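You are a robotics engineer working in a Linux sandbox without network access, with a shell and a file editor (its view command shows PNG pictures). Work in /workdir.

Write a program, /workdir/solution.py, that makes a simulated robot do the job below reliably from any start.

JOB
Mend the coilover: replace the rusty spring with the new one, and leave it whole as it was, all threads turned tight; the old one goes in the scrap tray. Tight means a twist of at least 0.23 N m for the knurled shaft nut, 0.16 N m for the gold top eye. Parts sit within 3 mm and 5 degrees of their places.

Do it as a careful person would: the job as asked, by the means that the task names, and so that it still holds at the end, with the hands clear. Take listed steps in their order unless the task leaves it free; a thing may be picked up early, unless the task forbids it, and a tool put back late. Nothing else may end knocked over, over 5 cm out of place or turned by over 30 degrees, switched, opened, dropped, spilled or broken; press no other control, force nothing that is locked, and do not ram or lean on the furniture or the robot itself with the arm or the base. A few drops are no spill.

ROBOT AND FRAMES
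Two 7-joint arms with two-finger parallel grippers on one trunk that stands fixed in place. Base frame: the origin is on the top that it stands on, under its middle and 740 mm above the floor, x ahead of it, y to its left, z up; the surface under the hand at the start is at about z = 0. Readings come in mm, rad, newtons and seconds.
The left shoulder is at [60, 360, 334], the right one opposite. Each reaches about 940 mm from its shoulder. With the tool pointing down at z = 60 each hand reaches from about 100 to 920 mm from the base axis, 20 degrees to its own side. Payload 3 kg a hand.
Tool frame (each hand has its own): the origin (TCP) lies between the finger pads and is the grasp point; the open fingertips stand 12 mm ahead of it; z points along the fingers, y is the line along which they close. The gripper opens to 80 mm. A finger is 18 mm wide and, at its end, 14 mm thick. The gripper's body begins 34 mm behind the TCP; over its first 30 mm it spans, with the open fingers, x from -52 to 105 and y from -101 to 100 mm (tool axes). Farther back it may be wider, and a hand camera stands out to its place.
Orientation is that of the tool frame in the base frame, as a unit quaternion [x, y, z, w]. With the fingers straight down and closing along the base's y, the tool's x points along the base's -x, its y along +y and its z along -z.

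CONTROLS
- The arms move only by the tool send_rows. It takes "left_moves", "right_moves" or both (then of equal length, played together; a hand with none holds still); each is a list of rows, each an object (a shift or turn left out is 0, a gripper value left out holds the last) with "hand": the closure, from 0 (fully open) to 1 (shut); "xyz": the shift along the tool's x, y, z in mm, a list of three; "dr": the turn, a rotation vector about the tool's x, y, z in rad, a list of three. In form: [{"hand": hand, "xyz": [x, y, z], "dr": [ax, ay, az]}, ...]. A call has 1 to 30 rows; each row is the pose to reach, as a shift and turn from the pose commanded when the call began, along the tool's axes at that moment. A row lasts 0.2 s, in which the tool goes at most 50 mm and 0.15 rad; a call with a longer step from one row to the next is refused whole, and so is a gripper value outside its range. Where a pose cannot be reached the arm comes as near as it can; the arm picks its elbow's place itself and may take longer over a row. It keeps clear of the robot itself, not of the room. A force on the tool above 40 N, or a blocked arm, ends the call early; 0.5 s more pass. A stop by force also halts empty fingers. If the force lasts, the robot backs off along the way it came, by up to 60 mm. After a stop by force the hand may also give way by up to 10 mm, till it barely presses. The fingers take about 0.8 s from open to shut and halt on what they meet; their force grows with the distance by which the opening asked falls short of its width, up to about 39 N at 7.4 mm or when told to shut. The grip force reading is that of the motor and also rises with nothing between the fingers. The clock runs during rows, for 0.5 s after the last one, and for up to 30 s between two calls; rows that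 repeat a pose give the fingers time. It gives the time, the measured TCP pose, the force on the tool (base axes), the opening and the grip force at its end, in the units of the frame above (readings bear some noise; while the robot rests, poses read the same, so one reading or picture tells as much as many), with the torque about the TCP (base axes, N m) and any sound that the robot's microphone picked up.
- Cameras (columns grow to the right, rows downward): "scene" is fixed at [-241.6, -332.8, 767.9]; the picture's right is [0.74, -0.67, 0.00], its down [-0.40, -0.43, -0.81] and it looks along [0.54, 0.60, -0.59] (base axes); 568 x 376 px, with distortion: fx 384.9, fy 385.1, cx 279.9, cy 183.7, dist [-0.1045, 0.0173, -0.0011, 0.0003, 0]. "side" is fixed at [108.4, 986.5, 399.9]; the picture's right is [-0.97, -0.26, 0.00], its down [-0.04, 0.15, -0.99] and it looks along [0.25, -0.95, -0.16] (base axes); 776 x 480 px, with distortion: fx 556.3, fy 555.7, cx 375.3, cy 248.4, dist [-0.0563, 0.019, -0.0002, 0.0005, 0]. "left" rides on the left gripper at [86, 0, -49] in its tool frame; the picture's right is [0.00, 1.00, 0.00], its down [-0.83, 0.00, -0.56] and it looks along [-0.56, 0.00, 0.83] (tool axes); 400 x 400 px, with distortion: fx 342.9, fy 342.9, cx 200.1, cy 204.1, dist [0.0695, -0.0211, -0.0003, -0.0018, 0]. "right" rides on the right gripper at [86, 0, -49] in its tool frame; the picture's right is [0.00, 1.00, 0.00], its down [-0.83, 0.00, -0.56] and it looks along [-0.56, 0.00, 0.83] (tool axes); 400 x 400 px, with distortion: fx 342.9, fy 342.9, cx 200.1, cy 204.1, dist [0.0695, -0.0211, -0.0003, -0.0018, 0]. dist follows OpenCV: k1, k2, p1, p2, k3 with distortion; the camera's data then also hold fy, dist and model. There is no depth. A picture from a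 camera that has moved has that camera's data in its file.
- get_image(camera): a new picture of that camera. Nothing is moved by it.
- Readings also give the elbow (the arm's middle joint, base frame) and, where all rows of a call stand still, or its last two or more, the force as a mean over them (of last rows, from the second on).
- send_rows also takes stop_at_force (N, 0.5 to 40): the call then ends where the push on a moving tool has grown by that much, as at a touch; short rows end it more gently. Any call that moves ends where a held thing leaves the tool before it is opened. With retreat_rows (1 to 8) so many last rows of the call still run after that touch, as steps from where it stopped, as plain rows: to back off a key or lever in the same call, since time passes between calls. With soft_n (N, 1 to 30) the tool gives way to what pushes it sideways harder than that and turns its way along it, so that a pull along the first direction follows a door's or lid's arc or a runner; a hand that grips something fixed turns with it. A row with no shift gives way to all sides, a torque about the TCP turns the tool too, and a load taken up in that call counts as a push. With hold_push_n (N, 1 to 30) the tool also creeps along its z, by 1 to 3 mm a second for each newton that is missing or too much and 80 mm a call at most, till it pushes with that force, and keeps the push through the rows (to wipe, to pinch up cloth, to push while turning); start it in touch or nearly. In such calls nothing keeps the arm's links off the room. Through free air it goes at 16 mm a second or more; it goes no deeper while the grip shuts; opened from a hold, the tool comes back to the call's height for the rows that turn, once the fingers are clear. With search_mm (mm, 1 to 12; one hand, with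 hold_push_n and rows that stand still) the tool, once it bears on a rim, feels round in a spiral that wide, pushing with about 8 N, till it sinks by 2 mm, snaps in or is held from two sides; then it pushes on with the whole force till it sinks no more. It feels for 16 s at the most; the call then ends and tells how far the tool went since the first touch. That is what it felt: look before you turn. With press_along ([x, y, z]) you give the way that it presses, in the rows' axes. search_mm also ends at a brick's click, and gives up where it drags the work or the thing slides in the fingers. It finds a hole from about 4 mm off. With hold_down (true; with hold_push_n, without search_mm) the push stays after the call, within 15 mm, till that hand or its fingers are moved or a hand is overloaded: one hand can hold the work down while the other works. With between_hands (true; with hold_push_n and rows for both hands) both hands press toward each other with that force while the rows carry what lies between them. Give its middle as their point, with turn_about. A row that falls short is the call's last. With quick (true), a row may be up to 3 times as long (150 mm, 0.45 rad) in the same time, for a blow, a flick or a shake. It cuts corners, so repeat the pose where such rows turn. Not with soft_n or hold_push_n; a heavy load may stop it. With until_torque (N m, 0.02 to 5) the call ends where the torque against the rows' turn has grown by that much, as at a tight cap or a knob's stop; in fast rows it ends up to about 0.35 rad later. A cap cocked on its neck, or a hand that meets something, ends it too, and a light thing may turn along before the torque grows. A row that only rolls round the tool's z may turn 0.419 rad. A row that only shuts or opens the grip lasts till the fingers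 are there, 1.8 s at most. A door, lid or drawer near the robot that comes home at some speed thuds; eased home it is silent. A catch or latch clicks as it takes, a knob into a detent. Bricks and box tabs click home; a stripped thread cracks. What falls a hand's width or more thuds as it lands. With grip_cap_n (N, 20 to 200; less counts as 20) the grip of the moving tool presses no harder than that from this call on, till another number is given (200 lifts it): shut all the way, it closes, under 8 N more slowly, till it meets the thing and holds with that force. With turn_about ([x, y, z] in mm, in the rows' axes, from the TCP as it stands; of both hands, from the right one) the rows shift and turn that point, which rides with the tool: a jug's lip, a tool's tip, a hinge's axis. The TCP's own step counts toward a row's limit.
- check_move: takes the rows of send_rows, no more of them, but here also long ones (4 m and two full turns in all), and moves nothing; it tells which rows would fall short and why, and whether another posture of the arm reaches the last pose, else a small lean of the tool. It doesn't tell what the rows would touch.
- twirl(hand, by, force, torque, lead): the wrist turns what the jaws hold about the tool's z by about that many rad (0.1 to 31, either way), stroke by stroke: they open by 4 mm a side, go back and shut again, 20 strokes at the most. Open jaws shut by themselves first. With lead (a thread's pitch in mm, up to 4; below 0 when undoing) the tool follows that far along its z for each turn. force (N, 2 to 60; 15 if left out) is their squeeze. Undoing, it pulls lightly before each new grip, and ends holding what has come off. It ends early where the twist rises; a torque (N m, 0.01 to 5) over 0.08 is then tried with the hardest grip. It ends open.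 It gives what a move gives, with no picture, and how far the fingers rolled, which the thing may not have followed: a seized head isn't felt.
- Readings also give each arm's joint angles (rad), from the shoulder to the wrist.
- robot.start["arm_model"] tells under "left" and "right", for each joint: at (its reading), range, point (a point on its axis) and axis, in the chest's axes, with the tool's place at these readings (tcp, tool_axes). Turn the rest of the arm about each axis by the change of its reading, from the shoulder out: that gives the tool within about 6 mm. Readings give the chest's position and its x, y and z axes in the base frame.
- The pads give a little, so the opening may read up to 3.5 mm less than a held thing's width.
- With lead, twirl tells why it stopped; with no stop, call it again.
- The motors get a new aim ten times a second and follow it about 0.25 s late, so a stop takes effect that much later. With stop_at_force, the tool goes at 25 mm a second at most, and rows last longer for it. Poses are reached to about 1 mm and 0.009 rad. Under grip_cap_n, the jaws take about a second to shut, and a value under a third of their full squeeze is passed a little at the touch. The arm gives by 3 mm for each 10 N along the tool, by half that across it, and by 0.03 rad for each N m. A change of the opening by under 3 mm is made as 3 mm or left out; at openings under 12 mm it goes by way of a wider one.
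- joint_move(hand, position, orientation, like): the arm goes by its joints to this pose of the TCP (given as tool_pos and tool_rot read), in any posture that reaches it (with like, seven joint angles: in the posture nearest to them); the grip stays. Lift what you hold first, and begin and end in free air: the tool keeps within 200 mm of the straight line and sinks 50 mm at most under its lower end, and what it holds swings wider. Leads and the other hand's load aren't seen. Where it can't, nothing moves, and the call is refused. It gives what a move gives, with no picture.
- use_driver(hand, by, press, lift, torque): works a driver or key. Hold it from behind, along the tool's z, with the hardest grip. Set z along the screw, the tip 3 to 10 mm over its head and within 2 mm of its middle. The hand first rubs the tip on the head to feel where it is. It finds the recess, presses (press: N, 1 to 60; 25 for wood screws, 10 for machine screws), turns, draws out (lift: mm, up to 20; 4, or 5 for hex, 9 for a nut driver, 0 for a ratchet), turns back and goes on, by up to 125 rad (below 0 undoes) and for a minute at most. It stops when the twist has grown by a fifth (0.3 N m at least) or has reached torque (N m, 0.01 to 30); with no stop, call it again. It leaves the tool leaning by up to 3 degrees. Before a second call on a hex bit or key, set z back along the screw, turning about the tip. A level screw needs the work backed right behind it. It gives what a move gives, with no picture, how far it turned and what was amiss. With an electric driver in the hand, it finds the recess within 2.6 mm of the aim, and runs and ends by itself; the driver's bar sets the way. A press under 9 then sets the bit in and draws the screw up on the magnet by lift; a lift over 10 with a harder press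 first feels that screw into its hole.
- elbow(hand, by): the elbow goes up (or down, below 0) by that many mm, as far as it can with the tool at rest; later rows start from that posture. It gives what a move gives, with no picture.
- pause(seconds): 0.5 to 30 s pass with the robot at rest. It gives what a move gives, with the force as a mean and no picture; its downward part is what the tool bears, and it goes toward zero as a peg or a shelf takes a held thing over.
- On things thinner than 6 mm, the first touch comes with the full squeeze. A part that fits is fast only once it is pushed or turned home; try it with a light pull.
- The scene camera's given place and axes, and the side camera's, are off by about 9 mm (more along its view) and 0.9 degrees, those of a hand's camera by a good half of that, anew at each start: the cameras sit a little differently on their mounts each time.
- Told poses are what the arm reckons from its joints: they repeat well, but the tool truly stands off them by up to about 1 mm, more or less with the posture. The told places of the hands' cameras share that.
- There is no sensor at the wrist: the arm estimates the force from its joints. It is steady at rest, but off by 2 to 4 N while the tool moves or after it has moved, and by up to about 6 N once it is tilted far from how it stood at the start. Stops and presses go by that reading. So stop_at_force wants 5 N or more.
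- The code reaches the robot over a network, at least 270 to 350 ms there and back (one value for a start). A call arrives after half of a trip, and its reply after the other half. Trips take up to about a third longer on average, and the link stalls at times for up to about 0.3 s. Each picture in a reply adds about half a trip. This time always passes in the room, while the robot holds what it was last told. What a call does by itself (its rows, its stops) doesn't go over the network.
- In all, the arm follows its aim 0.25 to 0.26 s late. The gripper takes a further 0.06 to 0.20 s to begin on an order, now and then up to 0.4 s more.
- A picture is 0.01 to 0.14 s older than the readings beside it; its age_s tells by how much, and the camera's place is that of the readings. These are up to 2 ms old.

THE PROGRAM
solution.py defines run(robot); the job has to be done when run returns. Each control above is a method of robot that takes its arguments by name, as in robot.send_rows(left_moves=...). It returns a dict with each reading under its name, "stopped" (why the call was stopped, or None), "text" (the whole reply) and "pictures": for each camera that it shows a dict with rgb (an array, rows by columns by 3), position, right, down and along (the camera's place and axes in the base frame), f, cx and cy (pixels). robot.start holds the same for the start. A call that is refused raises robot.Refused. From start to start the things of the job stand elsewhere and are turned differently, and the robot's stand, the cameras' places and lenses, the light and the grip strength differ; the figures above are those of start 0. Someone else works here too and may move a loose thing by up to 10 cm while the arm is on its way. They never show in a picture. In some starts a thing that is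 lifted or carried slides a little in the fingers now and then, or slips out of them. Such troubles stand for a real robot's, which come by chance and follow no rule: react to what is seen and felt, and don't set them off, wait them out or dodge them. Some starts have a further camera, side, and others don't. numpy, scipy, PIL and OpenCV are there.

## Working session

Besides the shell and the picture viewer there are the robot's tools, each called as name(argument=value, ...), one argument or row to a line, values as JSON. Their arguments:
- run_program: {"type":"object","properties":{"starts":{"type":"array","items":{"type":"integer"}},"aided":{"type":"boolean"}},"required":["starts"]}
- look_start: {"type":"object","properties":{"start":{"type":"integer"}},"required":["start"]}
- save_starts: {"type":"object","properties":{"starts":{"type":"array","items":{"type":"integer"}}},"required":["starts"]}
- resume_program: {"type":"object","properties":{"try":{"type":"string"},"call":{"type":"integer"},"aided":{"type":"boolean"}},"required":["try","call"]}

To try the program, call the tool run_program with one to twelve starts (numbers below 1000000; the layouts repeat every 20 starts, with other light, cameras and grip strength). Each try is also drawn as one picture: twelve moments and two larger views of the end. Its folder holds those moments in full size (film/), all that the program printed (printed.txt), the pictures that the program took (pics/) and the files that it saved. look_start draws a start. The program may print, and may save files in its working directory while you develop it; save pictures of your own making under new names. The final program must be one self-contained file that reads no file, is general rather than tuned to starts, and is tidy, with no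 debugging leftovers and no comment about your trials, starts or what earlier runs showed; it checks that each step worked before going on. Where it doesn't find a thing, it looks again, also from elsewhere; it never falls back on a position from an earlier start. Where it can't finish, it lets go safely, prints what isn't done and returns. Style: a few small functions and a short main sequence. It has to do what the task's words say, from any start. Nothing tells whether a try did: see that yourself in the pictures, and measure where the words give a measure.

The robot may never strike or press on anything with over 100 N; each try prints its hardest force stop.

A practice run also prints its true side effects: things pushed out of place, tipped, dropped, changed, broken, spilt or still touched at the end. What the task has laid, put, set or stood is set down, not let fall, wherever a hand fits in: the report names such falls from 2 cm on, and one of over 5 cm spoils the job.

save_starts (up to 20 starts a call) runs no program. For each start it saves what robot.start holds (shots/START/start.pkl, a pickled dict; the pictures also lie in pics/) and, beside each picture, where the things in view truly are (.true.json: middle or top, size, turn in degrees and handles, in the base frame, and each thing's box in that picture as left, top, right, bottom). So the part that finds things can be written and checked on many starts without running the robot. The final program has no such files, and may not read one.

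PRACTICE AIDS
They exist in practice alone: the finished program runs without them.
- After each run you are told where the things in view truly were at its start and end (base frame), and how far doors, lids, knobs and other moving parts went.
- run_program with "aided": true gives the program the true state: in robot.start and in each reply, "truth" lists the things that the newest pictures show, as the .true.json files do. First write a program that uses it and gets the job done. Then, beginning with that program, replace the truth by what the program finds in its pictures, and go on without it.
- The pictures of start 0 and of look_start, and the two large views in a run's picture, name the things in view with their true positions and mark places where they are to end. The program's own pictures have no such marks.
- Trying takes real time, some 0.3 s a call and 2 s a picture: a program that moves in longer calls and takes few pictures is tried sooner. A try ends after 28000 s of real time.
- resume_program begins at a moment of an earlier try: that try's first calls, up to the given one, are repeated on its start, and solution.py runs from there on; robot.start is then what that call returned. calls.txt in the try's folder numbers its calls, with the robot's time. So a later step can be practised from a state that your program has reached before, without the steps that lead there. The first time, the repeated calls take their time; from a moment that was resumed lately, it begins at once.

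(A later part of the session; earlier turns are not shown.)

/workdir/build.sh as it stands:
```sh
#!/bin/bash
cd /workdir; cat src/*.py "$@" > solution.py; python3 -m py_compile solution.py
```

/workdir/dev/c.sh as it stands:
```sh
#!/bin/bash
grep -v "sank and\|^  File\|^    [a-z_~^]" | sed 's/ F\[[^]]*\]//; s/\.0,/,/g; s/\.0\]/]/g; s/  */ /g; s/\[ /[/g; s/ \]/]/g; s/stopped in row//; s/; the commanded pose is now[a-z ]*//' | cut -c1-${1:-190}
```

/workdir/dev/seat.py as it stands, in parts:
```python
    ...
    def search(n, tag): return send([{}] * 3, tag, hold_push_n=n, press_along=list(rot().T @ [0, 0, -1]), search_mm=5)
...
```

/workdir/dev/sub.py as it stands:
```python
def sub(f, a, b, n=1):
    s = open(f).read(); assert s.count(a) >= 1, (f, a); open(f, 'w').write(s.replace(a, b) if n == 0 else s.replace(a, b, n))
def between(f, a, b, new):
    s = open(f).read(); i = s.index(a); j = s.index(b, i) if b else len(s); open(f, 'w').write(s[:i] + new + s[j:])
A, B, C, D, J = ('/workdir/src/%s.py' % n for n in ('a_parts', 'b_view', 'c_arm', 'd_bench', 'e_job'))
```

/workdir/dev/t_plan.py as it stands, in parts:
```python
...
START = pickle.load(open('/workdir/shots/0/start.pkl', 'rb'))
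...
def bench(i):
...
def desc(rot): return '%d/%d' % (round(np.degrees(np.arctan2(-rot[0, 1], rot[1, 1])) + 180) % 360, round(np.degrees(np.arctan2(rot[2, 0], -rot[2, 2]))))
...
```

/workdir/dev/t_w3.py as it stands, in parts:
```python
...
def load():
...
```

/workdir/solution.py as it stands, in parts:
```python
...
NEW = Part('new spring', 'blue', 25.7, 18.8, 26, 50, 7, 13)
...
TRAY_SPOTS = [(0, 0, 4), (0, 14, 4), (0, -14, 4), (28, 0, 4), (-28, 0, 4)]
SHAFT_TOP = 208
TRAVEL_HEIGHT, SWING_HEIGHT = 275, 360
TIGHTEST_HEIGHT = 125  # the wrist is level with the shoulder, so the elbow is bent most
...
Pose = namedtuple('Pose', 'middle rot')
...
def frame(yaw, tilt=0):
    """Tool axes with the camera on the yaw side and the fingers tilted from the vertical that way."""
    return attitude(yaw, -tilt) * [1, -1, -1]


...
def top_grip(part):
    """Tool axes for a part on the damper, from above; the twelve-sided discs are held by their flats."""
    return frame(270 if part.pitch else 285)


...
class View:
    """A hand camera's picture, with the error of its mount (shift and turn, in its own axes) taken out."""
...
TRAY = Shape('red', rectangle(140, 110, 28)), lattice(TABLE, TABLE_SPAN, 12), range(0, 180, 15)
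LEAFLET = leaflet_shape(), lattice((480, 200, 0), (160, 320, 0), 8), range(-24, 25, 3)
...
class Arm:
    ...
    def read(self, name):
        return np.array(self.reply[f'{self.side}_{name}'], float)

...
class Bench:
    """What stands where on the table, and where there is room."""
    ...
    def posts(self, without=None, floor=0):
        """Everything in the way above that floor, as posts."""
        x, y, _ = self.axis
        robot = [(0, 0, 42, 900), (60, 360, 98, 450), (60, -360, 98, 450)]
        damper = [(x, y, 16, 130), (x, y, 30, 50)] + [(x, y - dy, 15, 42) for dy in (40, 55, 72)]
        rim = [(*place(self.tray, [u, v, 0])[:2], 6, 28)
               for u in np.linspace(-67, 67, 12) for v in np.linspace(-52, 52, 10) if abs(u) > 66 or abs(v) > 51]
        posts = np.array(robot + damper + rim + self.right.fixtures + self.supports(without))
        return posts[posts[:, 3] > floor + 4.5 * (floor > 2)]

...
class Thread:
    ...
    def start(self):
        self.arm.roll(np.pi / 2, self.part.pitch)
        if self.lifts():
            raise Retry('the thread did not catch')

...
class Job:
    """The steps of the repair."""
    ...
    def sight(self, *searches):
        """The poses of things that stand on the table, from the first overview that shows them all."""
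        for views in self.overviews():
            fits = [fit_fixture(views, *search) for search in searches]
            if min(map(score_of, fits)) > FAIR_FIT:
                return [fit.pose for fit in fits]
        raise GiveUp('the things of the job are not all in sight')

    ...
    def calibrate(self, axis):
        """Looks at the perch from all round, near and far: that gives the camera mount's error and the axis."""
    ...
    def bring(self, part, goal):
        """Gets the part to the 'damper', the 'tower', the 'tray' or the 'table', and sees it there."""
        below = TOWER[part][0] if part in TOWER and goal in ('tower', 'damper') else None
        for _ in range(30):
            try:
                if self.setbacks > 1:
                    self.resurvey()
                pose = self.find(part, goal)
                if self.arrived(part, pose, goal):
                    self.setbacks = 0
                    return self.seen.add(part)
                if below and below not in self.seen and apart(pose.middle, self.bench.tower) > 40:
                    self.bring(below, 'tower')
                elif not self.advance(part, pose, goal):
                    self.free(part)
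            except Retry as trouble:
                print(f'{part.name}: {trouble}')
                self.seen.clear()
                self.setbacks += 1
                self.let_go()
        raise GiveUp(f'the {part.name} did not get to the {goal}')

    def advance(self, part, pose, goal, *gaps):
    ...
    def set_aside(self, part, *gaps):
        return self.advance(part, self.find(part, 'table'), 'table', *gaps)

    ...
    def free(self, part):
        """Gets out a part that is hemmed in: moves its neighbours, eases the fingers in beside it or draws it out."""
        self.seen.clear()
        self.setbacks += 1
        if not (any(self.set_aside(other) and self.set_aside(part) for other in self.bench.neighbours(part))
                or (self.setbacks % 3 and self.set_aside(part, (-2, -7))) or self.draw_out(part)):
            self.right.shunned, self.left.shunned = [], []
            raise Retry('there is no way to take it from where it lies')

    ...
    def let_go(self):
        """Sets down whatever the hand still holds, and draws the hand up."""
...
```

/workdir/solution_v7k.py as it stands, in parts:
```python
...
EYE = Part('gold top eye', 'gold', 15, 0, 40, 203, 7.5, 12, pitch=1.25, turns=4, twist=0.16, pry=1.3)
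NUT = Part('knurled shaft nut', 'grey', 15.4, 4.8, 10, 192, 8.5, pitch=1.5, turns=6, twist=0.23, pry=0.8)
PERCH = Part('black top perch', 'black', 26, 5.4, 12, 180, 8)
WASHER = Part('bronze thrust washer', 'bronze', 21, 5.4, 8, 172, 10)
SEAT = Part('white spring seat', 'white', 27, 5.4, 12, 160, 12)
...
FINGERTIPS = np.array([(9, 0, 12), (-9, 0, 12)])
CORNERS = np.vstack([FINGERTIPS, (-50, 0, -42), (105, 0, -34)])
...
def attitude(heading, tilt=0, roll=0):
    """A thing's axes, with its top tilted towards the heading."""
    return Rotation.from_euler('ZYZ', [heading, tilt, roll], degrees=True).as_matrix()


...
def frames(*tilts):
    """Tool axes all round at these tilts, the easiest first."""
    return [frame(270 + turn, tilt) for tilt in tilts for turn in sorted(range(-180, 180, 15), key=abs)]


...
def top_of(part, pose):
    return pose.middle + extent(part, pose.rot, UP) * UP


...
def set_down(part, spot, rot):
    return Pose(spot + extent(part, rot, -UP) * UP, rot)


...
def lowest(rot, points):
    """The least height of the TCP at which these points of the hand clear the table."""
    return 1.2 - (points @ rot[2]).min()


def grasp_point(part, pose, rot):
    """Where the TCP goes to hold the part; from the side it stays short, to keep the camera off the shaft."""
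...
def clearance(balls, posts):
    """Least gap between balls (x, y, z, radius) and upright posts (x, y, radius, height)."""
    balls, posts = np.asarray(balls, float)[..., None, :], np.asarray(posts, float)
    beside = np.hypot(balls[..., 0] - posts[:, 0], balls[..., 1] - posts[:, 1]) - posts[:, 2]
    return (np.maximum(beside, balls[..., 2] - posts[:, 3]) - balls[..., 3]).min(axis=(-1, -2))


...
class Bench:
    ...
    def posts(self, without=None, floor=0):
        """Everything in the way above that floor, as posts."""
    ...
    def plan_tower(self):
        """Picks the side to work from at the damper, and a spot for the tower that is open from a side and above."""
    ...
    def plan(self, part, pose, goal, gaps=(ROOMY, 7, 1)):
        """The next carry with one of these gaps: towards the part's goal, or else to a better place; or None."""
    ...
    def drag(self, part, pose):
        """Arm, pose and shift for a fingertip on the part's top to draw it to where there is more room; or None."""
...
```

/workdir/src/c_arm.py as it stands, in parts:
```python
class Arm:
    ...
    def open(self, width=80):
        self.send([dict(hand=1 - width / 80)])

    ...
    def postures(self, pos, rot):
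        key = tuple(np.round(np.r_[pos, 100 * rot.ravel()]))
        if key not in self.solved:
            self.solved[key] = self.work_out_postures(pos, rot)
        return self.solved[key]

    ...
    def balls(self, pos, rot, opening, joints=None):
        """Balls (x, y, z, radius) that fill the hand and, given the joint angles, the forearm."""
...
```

```bash
cd /workdir/dev; cat > t_519.py <<'E'
from t_plan import *
import collections
np.set_printoptions(precision=0, suppress=True)
b, R, L = bench(19); b.plan_tower()
for p, at in ((EYE, (499, 60)), (NUT, (340, -79)), (PERCH, (102, 247))): b.poses[p] = set_down(p, np.r_[at, 0.], np.eye(3))
pose = b.poses[PERCH]; posts = b.posts(PERCH, 0); top = top_of(PERCH, pose)
if __name__ == '__main__':
    shift = max((50 * attitude(h)[:, 0] for h in range(0, 360, 15)), key=lambda s: sum(clearance([(*(top + k * s)[:2], 0, 0)], posts) for k in (0.3, 0.6, 1))); print('shift', shift)
    for arm in (R, L):
        out = []
        for rot in frames(0, 20, 35, 50, -35, 60):
            pos = top - 0.2 * shift - rot @ FINGERTIPS[np.argmin(FINGERTIPS @ rot[2])]
            g = min(clearance(arm.balls(at, rot, 0), posts) for at in (pos, pos + shift))
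            if g < -12: continue
            q = [arm.postures(at, rot) for at in (pos, pos + shift)]
            gg = min(clearance(arm.balls(at, rot, 0, k[1]), posts) for at, k in zip((pos, pos + shift), q)) if all(q) else None
            out.append((desc(rot), round(g), gg and round(gg), pos[2] >= lowest(rot, CORNERS) - .1))
        print(arm.side, 'drag', out)
        out = []
        for rot in frames(0, 20, 30, 40, 50, 60, -25):
            pos = grasp_point(PERCH, pose, rot); g = clearance(arm.balls(pos, rot, 74), posts)
            if g < -12: continue
            q = arm.postures(pos, rot); out.append((desc(rot), round(g), q and round(clearance(arm.balls(pos, rot, 74, q[1]), posts))))
        print(arm.side, 'grip', out)
E
OMP_NUM_THREADS=1 python3 t_519.py; cd ..; grep -h tighten runs/061_start501/log.txt | tail -1 | cut -c1-330
```

```text
shift [ 13. -48.   0.]
right drag [('270/-35', -10, None, np.False_), ('285/-35', -3, -34, np.False_), ('300/-35', -4, -18, np.False_), ('165/60', -6, -36, np.True_), ('120/60', -9, -9, np.True_), ('105/60', 4, -20, np.True_), ('90/60', 4, None, np.True_)]
right grip [('150/50', -11, -11), ('135/50', -7, -7), ('120/50', -8, -8), ('105/50', -8, -12), ('75/50', -8, -8), ('90/50', -8, None), ('150/60', -11, -11), ('135/60', -2, -2), ('120/60', 4, 4), ('105/60', 9, 9), ('75/60', -8, None), ('90/60', 3, None), ('270/-25', -11, -29), ('285/-25', -4, -26), ('300/-25', -5, -16)]
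left drag [('270/-35', -10, None, np.False_), ('285/-35', -3, None, np.False_), ('300/-35', -4, None, np.False_), ('165/60', -6, None, np.True_), ('120/60', -9, -16, np.True_), ('105/60', 4, -3, np.True_), ('90/60', 4, -18, np.True_)]
left grip [('150/50', -11, None), ('135/50', -7, None), ('120/50', -8, None), ('105/50', -8, None), ('75/50', -8, None), ('90/50', -8, None), ('150/60', -11, -11), ('135/60', -2, -2), ('120/60', 4, 4), ('105/60', 9, 9), ('75/60', -8, -8), ('90/60', 3, 3), ('270/-25', -11, None), ('285/-25', -4, None), ('300/-25', -5, None)]
289:13.7:0.14 285:13.7:0.39 281:13.7:0.36 277:13.7:0.32 273:13.7:0.35 269:13.7:0.21 265:13.7:0.39 261:14.0:0.58 258:15.1:0.78    tighten  t1848 r258/0 [268.1  69.8 231.4] w15.1 F[ 0.2 -1.6  2.5] M 0.78 [([268.0, 70.0, 223.0], -93.0, 0)] axis [267.9  69.6]
```

```bash
cd /workdir; cat > dev/t_eye.py <<'E'
import glob,re,sys,numpy as np
rows=[]
for f in sorted(glob.glob('/workdir/runs/0[4-9][0-9]_*/log.txt')):
    if not sys.argv[1]<=f[14:17]<=sys.argv[2]: continue
    for l in open(f):
        if 'tighten' in l and 'RAISED' not in l:
            st=[tuple(map(float,s.split(':'))) for s in l.split('tighten')[0].split() if s.count(':')==2]
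            y=re.search(r'223\.0\], (-?[\d.]+)',l)
            if not y or len(st)<4: continue
            a=np.array(st); y=(float(y.group(1))+180)%180-90; w=a[:,1]-a[:,1].min()
            rows.append((y,a[-1,0],w[-1],w[-2],np.ptp(a[:,2]),a[-1,2],a[-2,2],a[-3,2]))
R=np.array(rows); np.set_printoptions(precision=2,suppress=True,linewidth=200)
print(len(R),'off n | hand yaw, pried, pried before, twist range, M last, M-1, M-2 | min, max of pried, M')
for y in sorted(set(R[:,0])):
    r=R[R[:,0]==y]; print(int(y),len(r),r[:,1:].mean(0),r[:,[2,5]].min(0),r[:,[2,5]].max(0))
E
python3 dev/t_eye.py 043 061; cd dev; cat > t_519b.py <<'E'
from t_519 import *
def d(c): return c and f'{c.arm.side[0]}{desc(c.rot)} > {c.spot} {desc(c.put_rot)}'
for p, at in ((PERCH, (102, 247)), (PERCH, (135, 272)), (SEAT, (70, 235)), (NUT, (120, 268)), (WASHER, (75, 30))):
    b.poses[PERCH] = set_down(PERCH, np.array([300., -150, 0]), np.eye(3)); old = b.poses[p]; q = b.poses[p] = set_down(p, np.r_[at, 0.], np.eye(3))
    print(p.name, at, [d(b.plan(p, q, 'table', g)) for g in ((16, 7, 1), (-2, -7), (-14,))], bool(b.drag(p, q)), flush=True); b.poses[p] = old
E
OMP_NUM_THREADS=1 timeout 400 python3 t_519b.py
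```

```text
black top perch (102, 247) [None, None, 'r150/50 > [ 340 -160    0] 150/50'] False
black top perch (135, 272) [None, None, 'r165/50 > [ 340 -160    0] 150/50'] False
white spring seat (70, 235) [None, None, 'r135/50 > [ 400 -140    0] 195/50'] True
knurled shaft nut (120, 268) [None, None, None] False
bronze thrust washer (75, 30) ['r240/50 > [ 400 -120    0] 195/50', 'r150/40 > [ 400 -120    0] 195/40', 'r240/30 > [ 400 -120    0] 195/30'] FalseTraceback (most recent call last):
  File "/workdir/dev/t_eye.py", line 7, in <module>
    st=[tuple(map(float,s.split(':'))) for s in l.split('tighten')[0].split() if s.count(':')==2]
        ~~~~~^^^^^^^^^^^^^^^^^^^^^^^^^
ValueError: could not convert string to float: '289/'
```

```bash
cd /workdir; sed -i "s|st=\[tuple(map(float,s.split(':'))) for s in l.split('tighten')\[0\].split() if s.count(':')==2\]|st=[tuple(map(float,s)) for s in re.findall(r'(\\\\d+)[-/\\\\d]*:([\\\\d.]+):(-?[\\\\d.]+)',l.split('tighten')[0])]|" dev/t_eye.py; python3 dev/t_eye.py 043 061
```

```text
48 off n | hand yaw, pried, pried before, twist range, M last, M-1, M-2 | min, max of pried, M
-47 1 [210.     2.1    1.     1.18   0.88   0.42   0.41] [2.1  0.88] [2.1  0.88]
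-4 2 [254.     1.8    0.8    0.8    0.9    0.61   0.51] [1.6 0.9] [2.  0.9]
-3 6 [254.67   1.87   0.92   0.89   1.03   0.75   0.59] [1.4  0.78] [2.1  1.21]
-2 16 [256.     1.84   0.94   0.78   0.84   0.65   0.51] [1.4  0.45] [2.4  1.21]
-1 12 [258.     1.56   0.7    0.73   0.83   0.53   0.5 ] [1.4  0.47] [1.8  1.09]
0 8 [258.     1.76   0.9    0.76   0.78   0.57   0.49] [1.5  0.39] [2.1  1.08]
1 2 [258.     2.     1.05   0.86   0.93   0.67   0.68] [2.   0.79] [2.   1.07]
3 1 [262.     1.4    0.7    0.64   0.7    0.59   0.68] [1.4 0.7] [1.4 0.7]
```

```bash
cd /workdir; python3 - <<'E'
exec(open('dev/sub.py').read())
sub(A, '''    """Tool axes for a part on the damper, from above; the twelve-sided discs are held by their flats."""
    return frame(270 if part.pitch else 285)
''', '''    """Tool axes for a part on the damper, from above.

    The twelve-sided discs are held by their flats. A thread is started a degree early, as it is tightened past that.
    """
    return frame(271 if part.pitch else 285)
''')
sub(A, '''SHAFT_TOP = 208
''', '''POLE, ARM_BASES = (0, 0, 42, 900), [(60, 360, 98, 450), (60, -360, 98, 450)]  # as posts: x, y, radius, height
SHAFT_TOP = 208
''')
sub(D, '''        robot = [(0, 0, 42, 900), (60, 360, 98, 450), (60, -360, 98, 450)]
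''', '')
sub(D, '''np.array(robot + damper + rim''', '''np.array([POLE] + ARM_BASES + damper + rim''')
sub(J, '''        self.setbacks += 1
        if not (any(self.set_aside(other)''', '''        self.setbacks += 1
        by_base = clearance([(*self.bench.poses[part].middle, 0)], ARM_BASES) < 60
        gaps = (-2, -7, -14, -20) if by_base else (-2, -7)  # low down, a base is slimmer than its post
        if not (any(self.set_aside(other)''')
sub(J, '''self.set_aside(part, (-2, -7)))''', '''self.set_aside(part, gaps))''')
E
awk 'length>120' src/*.py | wc -l; cd dev; cat > t_519c.py <<'E'
from t_plan import *
D = '/workdir/runs/074_start519/pics/'
def pic(f):
    j = json.load(open(f[:-4] + '.json')); j = {k: np.array(v) if isinstance(v, list) else v for k, v in j.items()}
    j['rgb'] = cv2.imread(f)[..., ::-1].copy(); return j
b, R, L = bench(19); cal = iter(sorted(glob.glob(D + '*_right.png'))[4:14])
job = Job.__new__(Job); job.right = R; R.reach = lambda *a, **k: None; R.view = lambda: View(pic(next(cal)), np.zeros(6))
ax = job.calibrate(b.axis)
am = {s: {k: np.array(v).tolist() for k, v in m.items()} for s, m in START['arm_model'].items() if s in ('left', 'right')}
open('res519.py', 'w').write(f'''
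def run(robot):
    robot.start.setdefault('arm_model', {am!r}); robot.start.setdefault('chest position', [0, 0, 334.])
    job = Job(robot); job.right.camera_error = np.array({R.camera_error.tolist()})
    try:
        tray, leaflet = job.sight(TRAY, LEAFLET)
        b = job.bench = Bench(job.right, job.left, np.array({ax.tolist()}), tray, leaflet, 698)
        b.poses[NEW] = Pose(np.array([260., 193, 13]), np.eye(3)); b.plan_tower()
        for p, at, h in ((EYE, (499, 60, 20), -105), (NUT, (340, -79, 5), 0), (PERCH, (102, 247, 6), 0)): b.poses[p] = Pose(np.array(at, float), attitude(h))
        job.bring(PERCH, 'table')
        for part in (PERCH, NUT, EYE): job.bring(part, 'damper')
        print('done', file=_out)
    except Exception:
        traceback.print_exc(file=sys.stdout); print(traceback.format_exc()[-300:], file=_out)
    finally:
        job.let_go()
''')
print(ax, R.camera_error)
E
OMP_NUM_THREADS=1 python3 t_519c.py; cd ..; ./build.sh dev/log.py dev/res519.py; grep get_image runs/074_start519/calls.txt | awk '$2>510 && $2<560 {printf "%s@%s ", $1, $2}'
```

```text
0
[269.  71.   0.] [ 0. -2.  1. -0.  0.  0.]
278@517.6 282@527.0 286@537.0 290@543.2 293@549.2 297@555.9 
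```

```bash
cd /workdir; ls; cat build.sh; tail -30 solution.py; ls runs | tail -5
```

```text
__pycache__
build.sh
dev
m.png
m_scene.png
pics
runs
shots
solution.py
solution_v6.py
solution_v7i.py
solution_v7j.py
solution_v7k.py
solution_v7l.py
src
src_v1
src_v2
src_v3
src_v4
src_v5
src_v6
src_v7b
src_v7c
src_v7d
src_v7e
src_v7h
src_v7i
src_v7j
src_v7k
src_v7l
start0
z0.png
#!/bin/bash
cd /workdir; cat src/*.py "$@" > solution.py; python3 -m py_compile solution.py
    except Exception:
        traceback.print_exc(file=sys.stdout); print('CRASH', traceback.format_exc()[-200:], file=_out)
    L = open('log.txt').read(); print('cpu %d' % time.process_time(), 'slips', L.count('left the tool'), 'BAD', L.count('BAD'), 'FAIL', L.count('FAIL'), L.strip().split('\n')[-1][:100], file=_out)
_jm = Arm.joint_move
def jm(self, pos, rot, joints):
    q0, t0 = self.joints, self.reply['clock']; way = np.array([self.skeleton(q)[0] for q in np.linspace(q0, joints, 15)]); u = way[-1] - way[0]; u = u / (np.linalg.norm(u) + 1e-6)
    clear = self.sweeps_clear(q0, joints); ok = _jm(self, pos, rot, joints)
    if clear: open('joint.txt', 'a').write('%s t%d ok%d sink %d dev %d span %.2f miss %.2f dt %.1f hold %d\n' % (self.side[0], t0, ok, min(way[0, 2], way[-1, 2]) - way[:, 2].min(), np.linalg.norm(np.cross(way - way[0], u), axis=1).max(), abs(q0 - joints).max(), abs(self.joints - joints).max(), self.reply['clock'] - t0, self.holding))
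    if not ok or self.reply['stopped']: print('      JOINT', self.side[0], 'clear', clear, pos, desc(rot), 'from', desc(self.rot), (self.reply['stopped'] or '')[:80])
    return ok
Arm.joint_move = jm
_wrap(Bench, 'drag', lambda b, a, r: print('  drag', short(a[0]), r and (r[0].side[0] + desc(r[2]), r[1], r[3])))
_wrap(Job, 'draw_out', lambda j, a, r: print('   drawn', r, _st(j.arm), _tru(j.arm, a[0])))
_wrap(Bench, 'furnish', lambda b, a, r: print('  furnish', [(p - TRUTH[n]['centre'][:2]) for p, n in ((b.tray.middle[:2], 'scrap tray'), (place(b.leaflet, [96, 0, 0])[:2], 'leaflet')) if n in TRUTH]))

def run(robot):
    robot.start.setdefault('arm_model', {'left': {'at': [-0.10455, -0.46251, -0.0363, 2.17014, -0.01641, 1.43414, -0.13614], 'range': [[-2.86234, 2.86234], [-1.72788, 1.72788], [-2.86234, 2.86234], [0.10472, 3.03687], [-2.86234, 2.86234], [-0.57596, 3.12414], [-3.64774, 2.07694]], 'point': [[60.0, 360.0, 0.0], [60.0, 360.0, 0.0], [-80.2, 345.3, 282.8], [-7.2, 356.0, 319.6], [380.8, 409.9, 348.9], [380.8, 409.9, 348.9], [467.9, 421.8, 241.8]], 'axis': [[0.0, 0.0, -1.0], [-0.1044, 0.9945, 0.0], [0.4438, 0.0466, -0.8949], [-0.1366, 0.9905, -0.0162], [-0.9816, -0.1331, 0.1366], [-0.1344, 0.9909, 0.0001], [0.0004, 0.0, 1.0]], 'slides': [False, False, False, False, False, False, False], 'tcp': [467.9, 421.8, 141.8], 'tool_axes': [[-1.0, 0.0014, 0.0004], [0.0014, 1.0, 0.0], [-0.0004, 0.0, -1.0]]}, 'right': {'at': [0.50999, 0.0644, 0.08639, 1.67377, -0.00576, 1.40359, 0.59725], 'range': [[-2.86234, 2.86234], [-1.72788, 1.72788], [-2.86234, 2.86234], [0.10472, 3.03687], [-2.86234, 2.86234], [-0.57596, 3.12414], [-3.64774, 2.07694]], 'point': [[60.0, -360.0, 0.0], [60.0, -360.0, 0.0], [77.7, -350.1, 315.4], [145.8, -303.8, 310.1], [470.6, -83.6, 327.6], [470.6, -83.6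, 327.6], [543.4, -34.1, 220.6]], 'axis': [[0.0, 0.0, 1.0], [-0.4881, 0.8728, 0.0], [0.0561, 0.0314, 0.9979], [-0.5615, 0.8275, 0.0056], [0.8154, 0.5545, -0.1663], [-0.5623, 0.8269, -0.0002], [0.0003, 0.0, -1.0]], 'slides': [False, False, False, False, False, False, False], 'tcp': [543.4, -34.1, 120.6], 'tool_axes': [[-1.0, 0.0, -0.0003], [0.0, 1.0, 0.0], [0.0003, 0.0, -1.0]]}}); robot.start.setdefault('chest position', [0, 0, 334.])
    job = Job(robot); job.right.camera_error = np.array([0.17386109955692244, -1.5231813700725114, 1.2846254787728015, -0.013601495554174345, 0.001481404158794745, 0.004026958811714815])
    try:
        tray, leaflet = job.sight(TRAY, LEAFLET)
        b = job.bench = Bench(job.right, job.left, np.array([269.2998694491854, 70.58610178927222, 0.0]), tray, leaflet, 698)
        b.poses[NEW] = Pose(np.array([260., 193, 13]), np.eye(3)); b.plan_tower()
        for p, at, h in ((EYE, (499, 60, 20), -105), (NUT, (340, -79, 5), 0), (PERCH, (102, 247, 6), 0)): b.poses[p] = Pose(np.array(at, float), attitude(h))
        job.bring(PERCH, 'table')
        for part in (PERCH, NUT, EYE): job.bring(part, 'damper')
        print('done', file=_out)
    except Exception:
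        traceback.print_exc(file=sys.stdout); print(traceback.format_exc()[-300:], file=_out)
    finally:
        job.let_go()
074_start523
074_start526
074_start528
074_start529
074_start534
```

resume_program(
  try="074_start519",
  call=297,
  aided=true,
)

```text
start 519: the program ran to its end; ended at 2305 s after 761 calls; force stops 0; side effects: none; picture: runs/075_start519/film.png
truly, at the start (base frame, mm): new spring middle [260.0, 193.0, 13.0], turned -89.0 degrees; red spring coupler middle [268.0, 70.0, 80.0], turned -90.0 degrees; yellow main spring middle [268.0, 70.0, 124.0], turned -90.0 degrees; white spring seat middle [268.0, 70.0, 166.0], turned -90.0 degrees; bronze thrust washer middle [268.0, 70.0, 176.0], turned -90.0 degrees; black top perch middle [268.0, 70.0, 186.0], turned -90.0 degrees; knurled shaft nut middle [268.0, 70.0, 197.0], turned -90.0 degrees; gold top eye middle [268.0, 70.0, 223.0], turned -90.0 degrees; rusty spring middle [268.0, 70.0, 63.0], turned -90.0 degrees; scrap top [213.0, -181.0, 4.0], turned -69.0 degrees; leaflet middle [527.0, 361.0, 133.0], turned -102.0 degrees
truly, at the end (base frame, mm): new spring middle [260.0, 193.0, 13.0], turned -89.0 degrees; red spring coupler middle [268.0, 70.0, 80.0], turned -90.0 degrees; yellow main spring middle [268.0, 70.0, 124.0], turned -90.0 degrees; white spring seat middle [268.0, 70.0, 166.0], turned -90.0 degrees; bronze thrust washer middle [268.0, 70.0, 176.0], turned -90.0 degrees; black top perch middle [102.0, 247.0, 6.0], turned -43.0 degrees; knurled shaft nut middle [340.0, -79.0, 5.0], turned -75.0 degrees; gold top eye middle [499.0, 60.0, 20.0], turned -105.0 degrees; rusty spring middle [268.0, 70.0, 63.0], turned -90.0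 degrees
eback (most recent call last):
  File "solution.py", line 1378, in run
    job.bring(PERCH, 'table')
    ~~~~~~~~~^^^^^^^^^^^^^^^^
  File "solution.py", line 1143, in bring
    raise GiveUp(f'the {part.name} did not get to the {goal}')
<run_path>.GiveUp: the black top perch did not get to the table
```

```bash
cd /workdir; ls runs/075_start519 runs/075_start519/pics | head -40; cat runs/075_start519/log.txt | dev/c.sh 160 | head -100; cat runs/075_start519/printed.txt | head -30
```

```text
runs/075_start519:
calls.txt
film
film.png
joint.txt
log.txt
looks.pkl
pics
printed.txt
solution.py

runs/075_start519/pics:
1008_right.json
1008_right.png
1010_right.json
1010_right.png
1012_right.json
1012_right.png
1015_right.json
1015_right.png
1019_right.json
1019_right.png
1023_right.json
1023_right.png
1025_right.json
1025_right.png
1027_right.json
1027_right.png
1030_right.json
1030_right.png
1034_right.json
1034_right.png
1037_right.json
1037_right.png
1040_right.json
1040_right.png
1053_right.json
1053_right.png
1056_right.json
1056_right.png
 furnish []
look perch t587 r0/-20 0.56 [101.9 247.6 6.] tilt 0 err [-0.1 0.6 0.] tt 0 
 plan perch table () None
look perch t600 r299/-20 0.54 [101.6 248.3 6.] tilt 0 err [-0.4 1.3 0.] tt 0 
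 plan perch table ((-2, -7, -14, -20),) r150/50 > [360 -160 0] 165/50
 FAIL [101.2 248.1 22.8] 150/50 at t620 r150/50 [101.2 249.2 167.9] w73.6 [1.1 0.4 0.2 2.1 1.2 0.8 0.9] None
 pick RAISED the arm did not get there t620 r150/50 [101.2 249.2 167.9] w73.6 [([102, 247, 6], -43, 0)] dev 0 1
black top perch: the arm did not get there
 furnish [array([3.2, 2.7]), array([6. , 0.9])]
look perch t655 r0/-20 0.57 [101.5 247.1 6.] tilt 0 err [-0.5 0.1 0.] tt 0 
 plan perch table () None
 drag perch None
 drawn False t655 r0/-20 [446.2 248.1 318.2] w79.7 [([102, 247, 6], -43, 0)]
black top perch: there is no way to take it from where it lies
 furnish [array([3.3, 2.4]), array([9.2, 0.7])]
look perch t690 r0/-20 0.56 [101.6 247.3 6.] tilt 0 err [-0.4 0.3 0.] tt 0 
 plan perch table () None
look perch t707 r300/-20 0.57 [101.5 248.3 6.] tilt 0 err [-0.5 1.3 0.] tt 0 
 plan perch table ((-2, -7, -14, -20),) r150/50 > [360 -160 0] 165/50
 FAIL [102.8 248.6 22.8] 150/50 at t726 r150/50 [102.5 248.6 167.3] w73.6 [1.1 0.4 0.2 2.1 1.2 0.8 0.9] None
 pick RAISED the arm did not get there t726 r150/50 [102.5 248.6 167.3] w73.6 [([102, 247, 6], -43, 0)] dev 0 2
black top perch: the arm did not get there
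 furnish [array([3.4, 2.5]), array([6.6, -0.6])]
look perch t759 r0/-20 0.57 [102.1 246.9 6.] tilt 0 err [0.1 -0.1 0.] tt 0 
 plan perch table () None
look perch t773 r300/-20 0.55 [101.6 248.3 6.] tilt 0 err [-0.4 1.3 0.] tt 0 
 plan perch table ((-2, -7, -14, -20),) r120/50 > [360 -160 0] 165/50
 FAIL [102.5 248.7 22.8] 120/50 at t792 r120/50 [101.7 248.9 151.7] w73.6 [1.2 0.4 0.3 2.2 1.9 0.4 0.7] None
 pick RAISED the arm did not get there t792 r120/50 [101.7 248.9 151.7] w73.6 [([102, 247, 6], -43, 0)] dev 0 2
black top perch: the arm did not get there
 furnish [array([3.1, 2.7]), array([6.6, -0.6])]
look perch t827 r0/-20 0.57 [101.7 247.6 6.] tilt 0 err [-0.3 0.6 0.] tt 0 
 plan perch table () None
 drag perch None
 drawn False t827 r0/-20 [445.9 248.3 318.4] w79.7 [([102, 247, 6], -43, 0)]
black top perch: there is no way to take it from where it lies
 furnish [array([3.5, 2.7]), array([6.3, -0.5])]
look perch t863 r0/-20 0.58 [101.8 247.4 6.] tilt 0 err [-0.2 0.4 0.] tt 0 
 plan perch table () None
look perch t880 r300/-20 0.56 [101.8 248.4 6.] tilt 0 err [-0.2 1.4 0.] tt 0 
 plan perch table ((-2, -7, -14, -20),) r150/50 > [360 -160 0] 165/50
 FAIL [102.2 248.8 22.8] 150/51 at t899 r150/50 [102.4 248.5 167.2] w73.6 [1.1 0.4 0.2 2.1 1.2 0.8 0.9] None
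 pick RAISED the arm did not get there t899 r150/50 [102.4 248.5 167.2] w73.6 [([102, 247, 6], -43, 0)] dev 0 1
black top perch: the arm did not get there
 furnish [array([3.3, 2.6]), array([8.3, 1.4])]
look perch t932 r0/-20 0.57 [101.7 247.4 6.] tilt 0 err [-0.3 0.4 0.] tt 0 
 plan perch table () None
look perch t946 r300/-20 0.56 [101.8 248.1 6.] tilt 0 err [-0.2 1.1 0.] tt 0 
 plan perch table ((-2, -7, -14, -20),) r120/50 > [360 -160 0] 165/50
 FAIL [101.1 248.3 22.8] 120/50 at t965 r120/50 [101.3 247.4 152.] w73.6 [1.2 0.4 0.3 2.2 1.9 0.4 0.8] None
 pick RAISED the arm did not get there t965 r120/50 [101.3 247.4 152.] w73.6 [([102, 247, 6], -43, 0)] dev 0 2
black top perch: the arm did not get there
 furnish [array([3.1, 3.]), array([7.6, 0.7])]
look perch t1000 r0/-20 0.56 [101.8 247.8 6.] tilt 0 err [-0.2 0.8 0.] tt 0 
 plan perch table () None
 drag perch None
 drawn False t1000 r0/-20 [446.9 247.9 318.7] w79.7 [([102, 247, 6], -43, 0)]
black top perch: there is no way to take it from where it lies
 furnish [array([3.2, 3.1]), array([8. , 0.5])]
look perch t1036 r0/-20 0.57 [101.6 247.1 6.] tilt 0 err [-0.4 0.1 0.] tt 0 
 plan perch table () None
look perch t1053 r300/-20 0.57 [101.5 248.5 6.] tilt 0 err [-0.5 1.5 0.] tt 0 
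 plan perch table ((-2, -7, -14, -20),) r150/50 > [360 -160 0] 165/50
 FAIL [101.6 249.4 22.8] 150/50 at t1071 r150/50 [101.9 248.9 167.4] w73.6 [1.1 0.4 0.2 2.1 1.2 0.8 0.9] None
 pick RAISED the arm did not get there t1071 r150/50 [101.9 248.9 167.4] w73.6 [([102, 247, 6], -43, 0)] dev 0 2
black top perch: the arm did not get there
 furnish [array([3.4, 2.7]), array([9.2, 0.7])]
look perch t1105 r0/-20 0.56 [101.6 247.5 6.] tilt 0 err [-0.4 0.5 0.] tt 0 
 plan perch table () None
look perch t1119 r300/-20 0.56 [101.3 248.3 6.] tilt 0 err [-0.7 1.3 0.] tt 0 
 plan perch table ((-2, -7, -14, -20),) r120/50 > [360 -160 0] 165/50
 FAIL [101.9 249.1 22.8] 120/50 at t1138 r120/50 [101.6 248.4 152.9] w73.6 [1.2 0.4 0.3 2.2 1.8 0.4 0.8] None
 pick RAISED the arm did not get there t1138 r120/50 [101.6 248.4 152.9] w73.6 [([102, 247, 6], -43, 0)] dev 0 2
black top perch: the arm did not get there
 furnish [array([3. , 3.1]), array([7.3, -0.3])]
look perch t1172 r0/-20 0.56 [101.5 247.1 6.] tilt 0 err [-0.5 0.1 0.] tt 0 
 plan perch table () None
 drag perch None
 drawn False t1172 r0/-20 [446.7 248.2 319.4] w79.7 [([102, 247, 6], -43, 0)]
black top perch: there is no way to take it from where it lies
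 furnish [array([3.3, 2.6]), array([8.6, 0.8])]
look perch t1208 r0/-20 0.57 [101.7 247.2 6.] tilt 0 err [-0.3 0.2 0.] tt 0 
 plan perch table () None
look perch t1225 r300/-20 0.56 [101.6 248.1 6.] tilt 0 err [-0.4 1.1 0.] tt 0 
 plan perch table ((-2, -7, -14, -20),) r150/50 > [360 -160 0] 165/50
 FAIL [101. 247.4 22.8] 150/50 at t1243 r150/50 [101.3 247.9 167.3] w73.6 [1.1 0.4 0.2 2.1 1.2 0.8 0.9] None
 pick RAISED the arm did not get there t1243 r150/50 [101.3 247.9 167.3] w73.6 [([102, 247, 6], -43, 0)] dev 0 2
black top perch: the arm did not get there
 furnish [array([2.9, 3.]), array([4.2, -1.1])]
look perch t1276 r0/-20 0.57 [102. 247.4 6.] tilt 0 err [-0. 0.4 0.] tt 0 
 plan perch table () None
look perch t1291 r300/-20 0.57 [101.4 248.4 6.] tilt 0 err [-0.6 1.4 0.] tt 0 
 plan perch table ((-2, -7, -14, -20),) r120/50 > [360 -160 0] 165/50
 FAIL [102.5 248.8 22.8] 120/50 at t1314 r120/50 [103. 248.7 86.3] w73.6 [2.2 0.7 -0.8 2.2 2.1 0.9 0.8] None
 pick RAISED the arm did not get there t1314 r120/50 [103. 248.7 86.3] w73.6 [([102, 247, 6], -43, 0)] dev 23 150
black top perch: the arm did not get there
 furnish [array([3.4, 3.]), array([8.5, 1.2])]
look perch t1350 r0/-20 0.57 [101.7 247.3 6.] tilt 0 err [-0.3 0.3 0.] tt 0 
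 plan perch table () None
 drag perch None
eback (most recent call last):
  File "solution.py", line 1378, in run
    job.bring(PERCH, 'table')
    ~~~~~~~~~^^^^^^^^^^^^^^^^
  File "solution.py", line 1143, in bring
    raise GiveUp(f'the {part.name} did not get to the {goal}')
<run_path>.GiveUp: the black top perch did not get to the table
```

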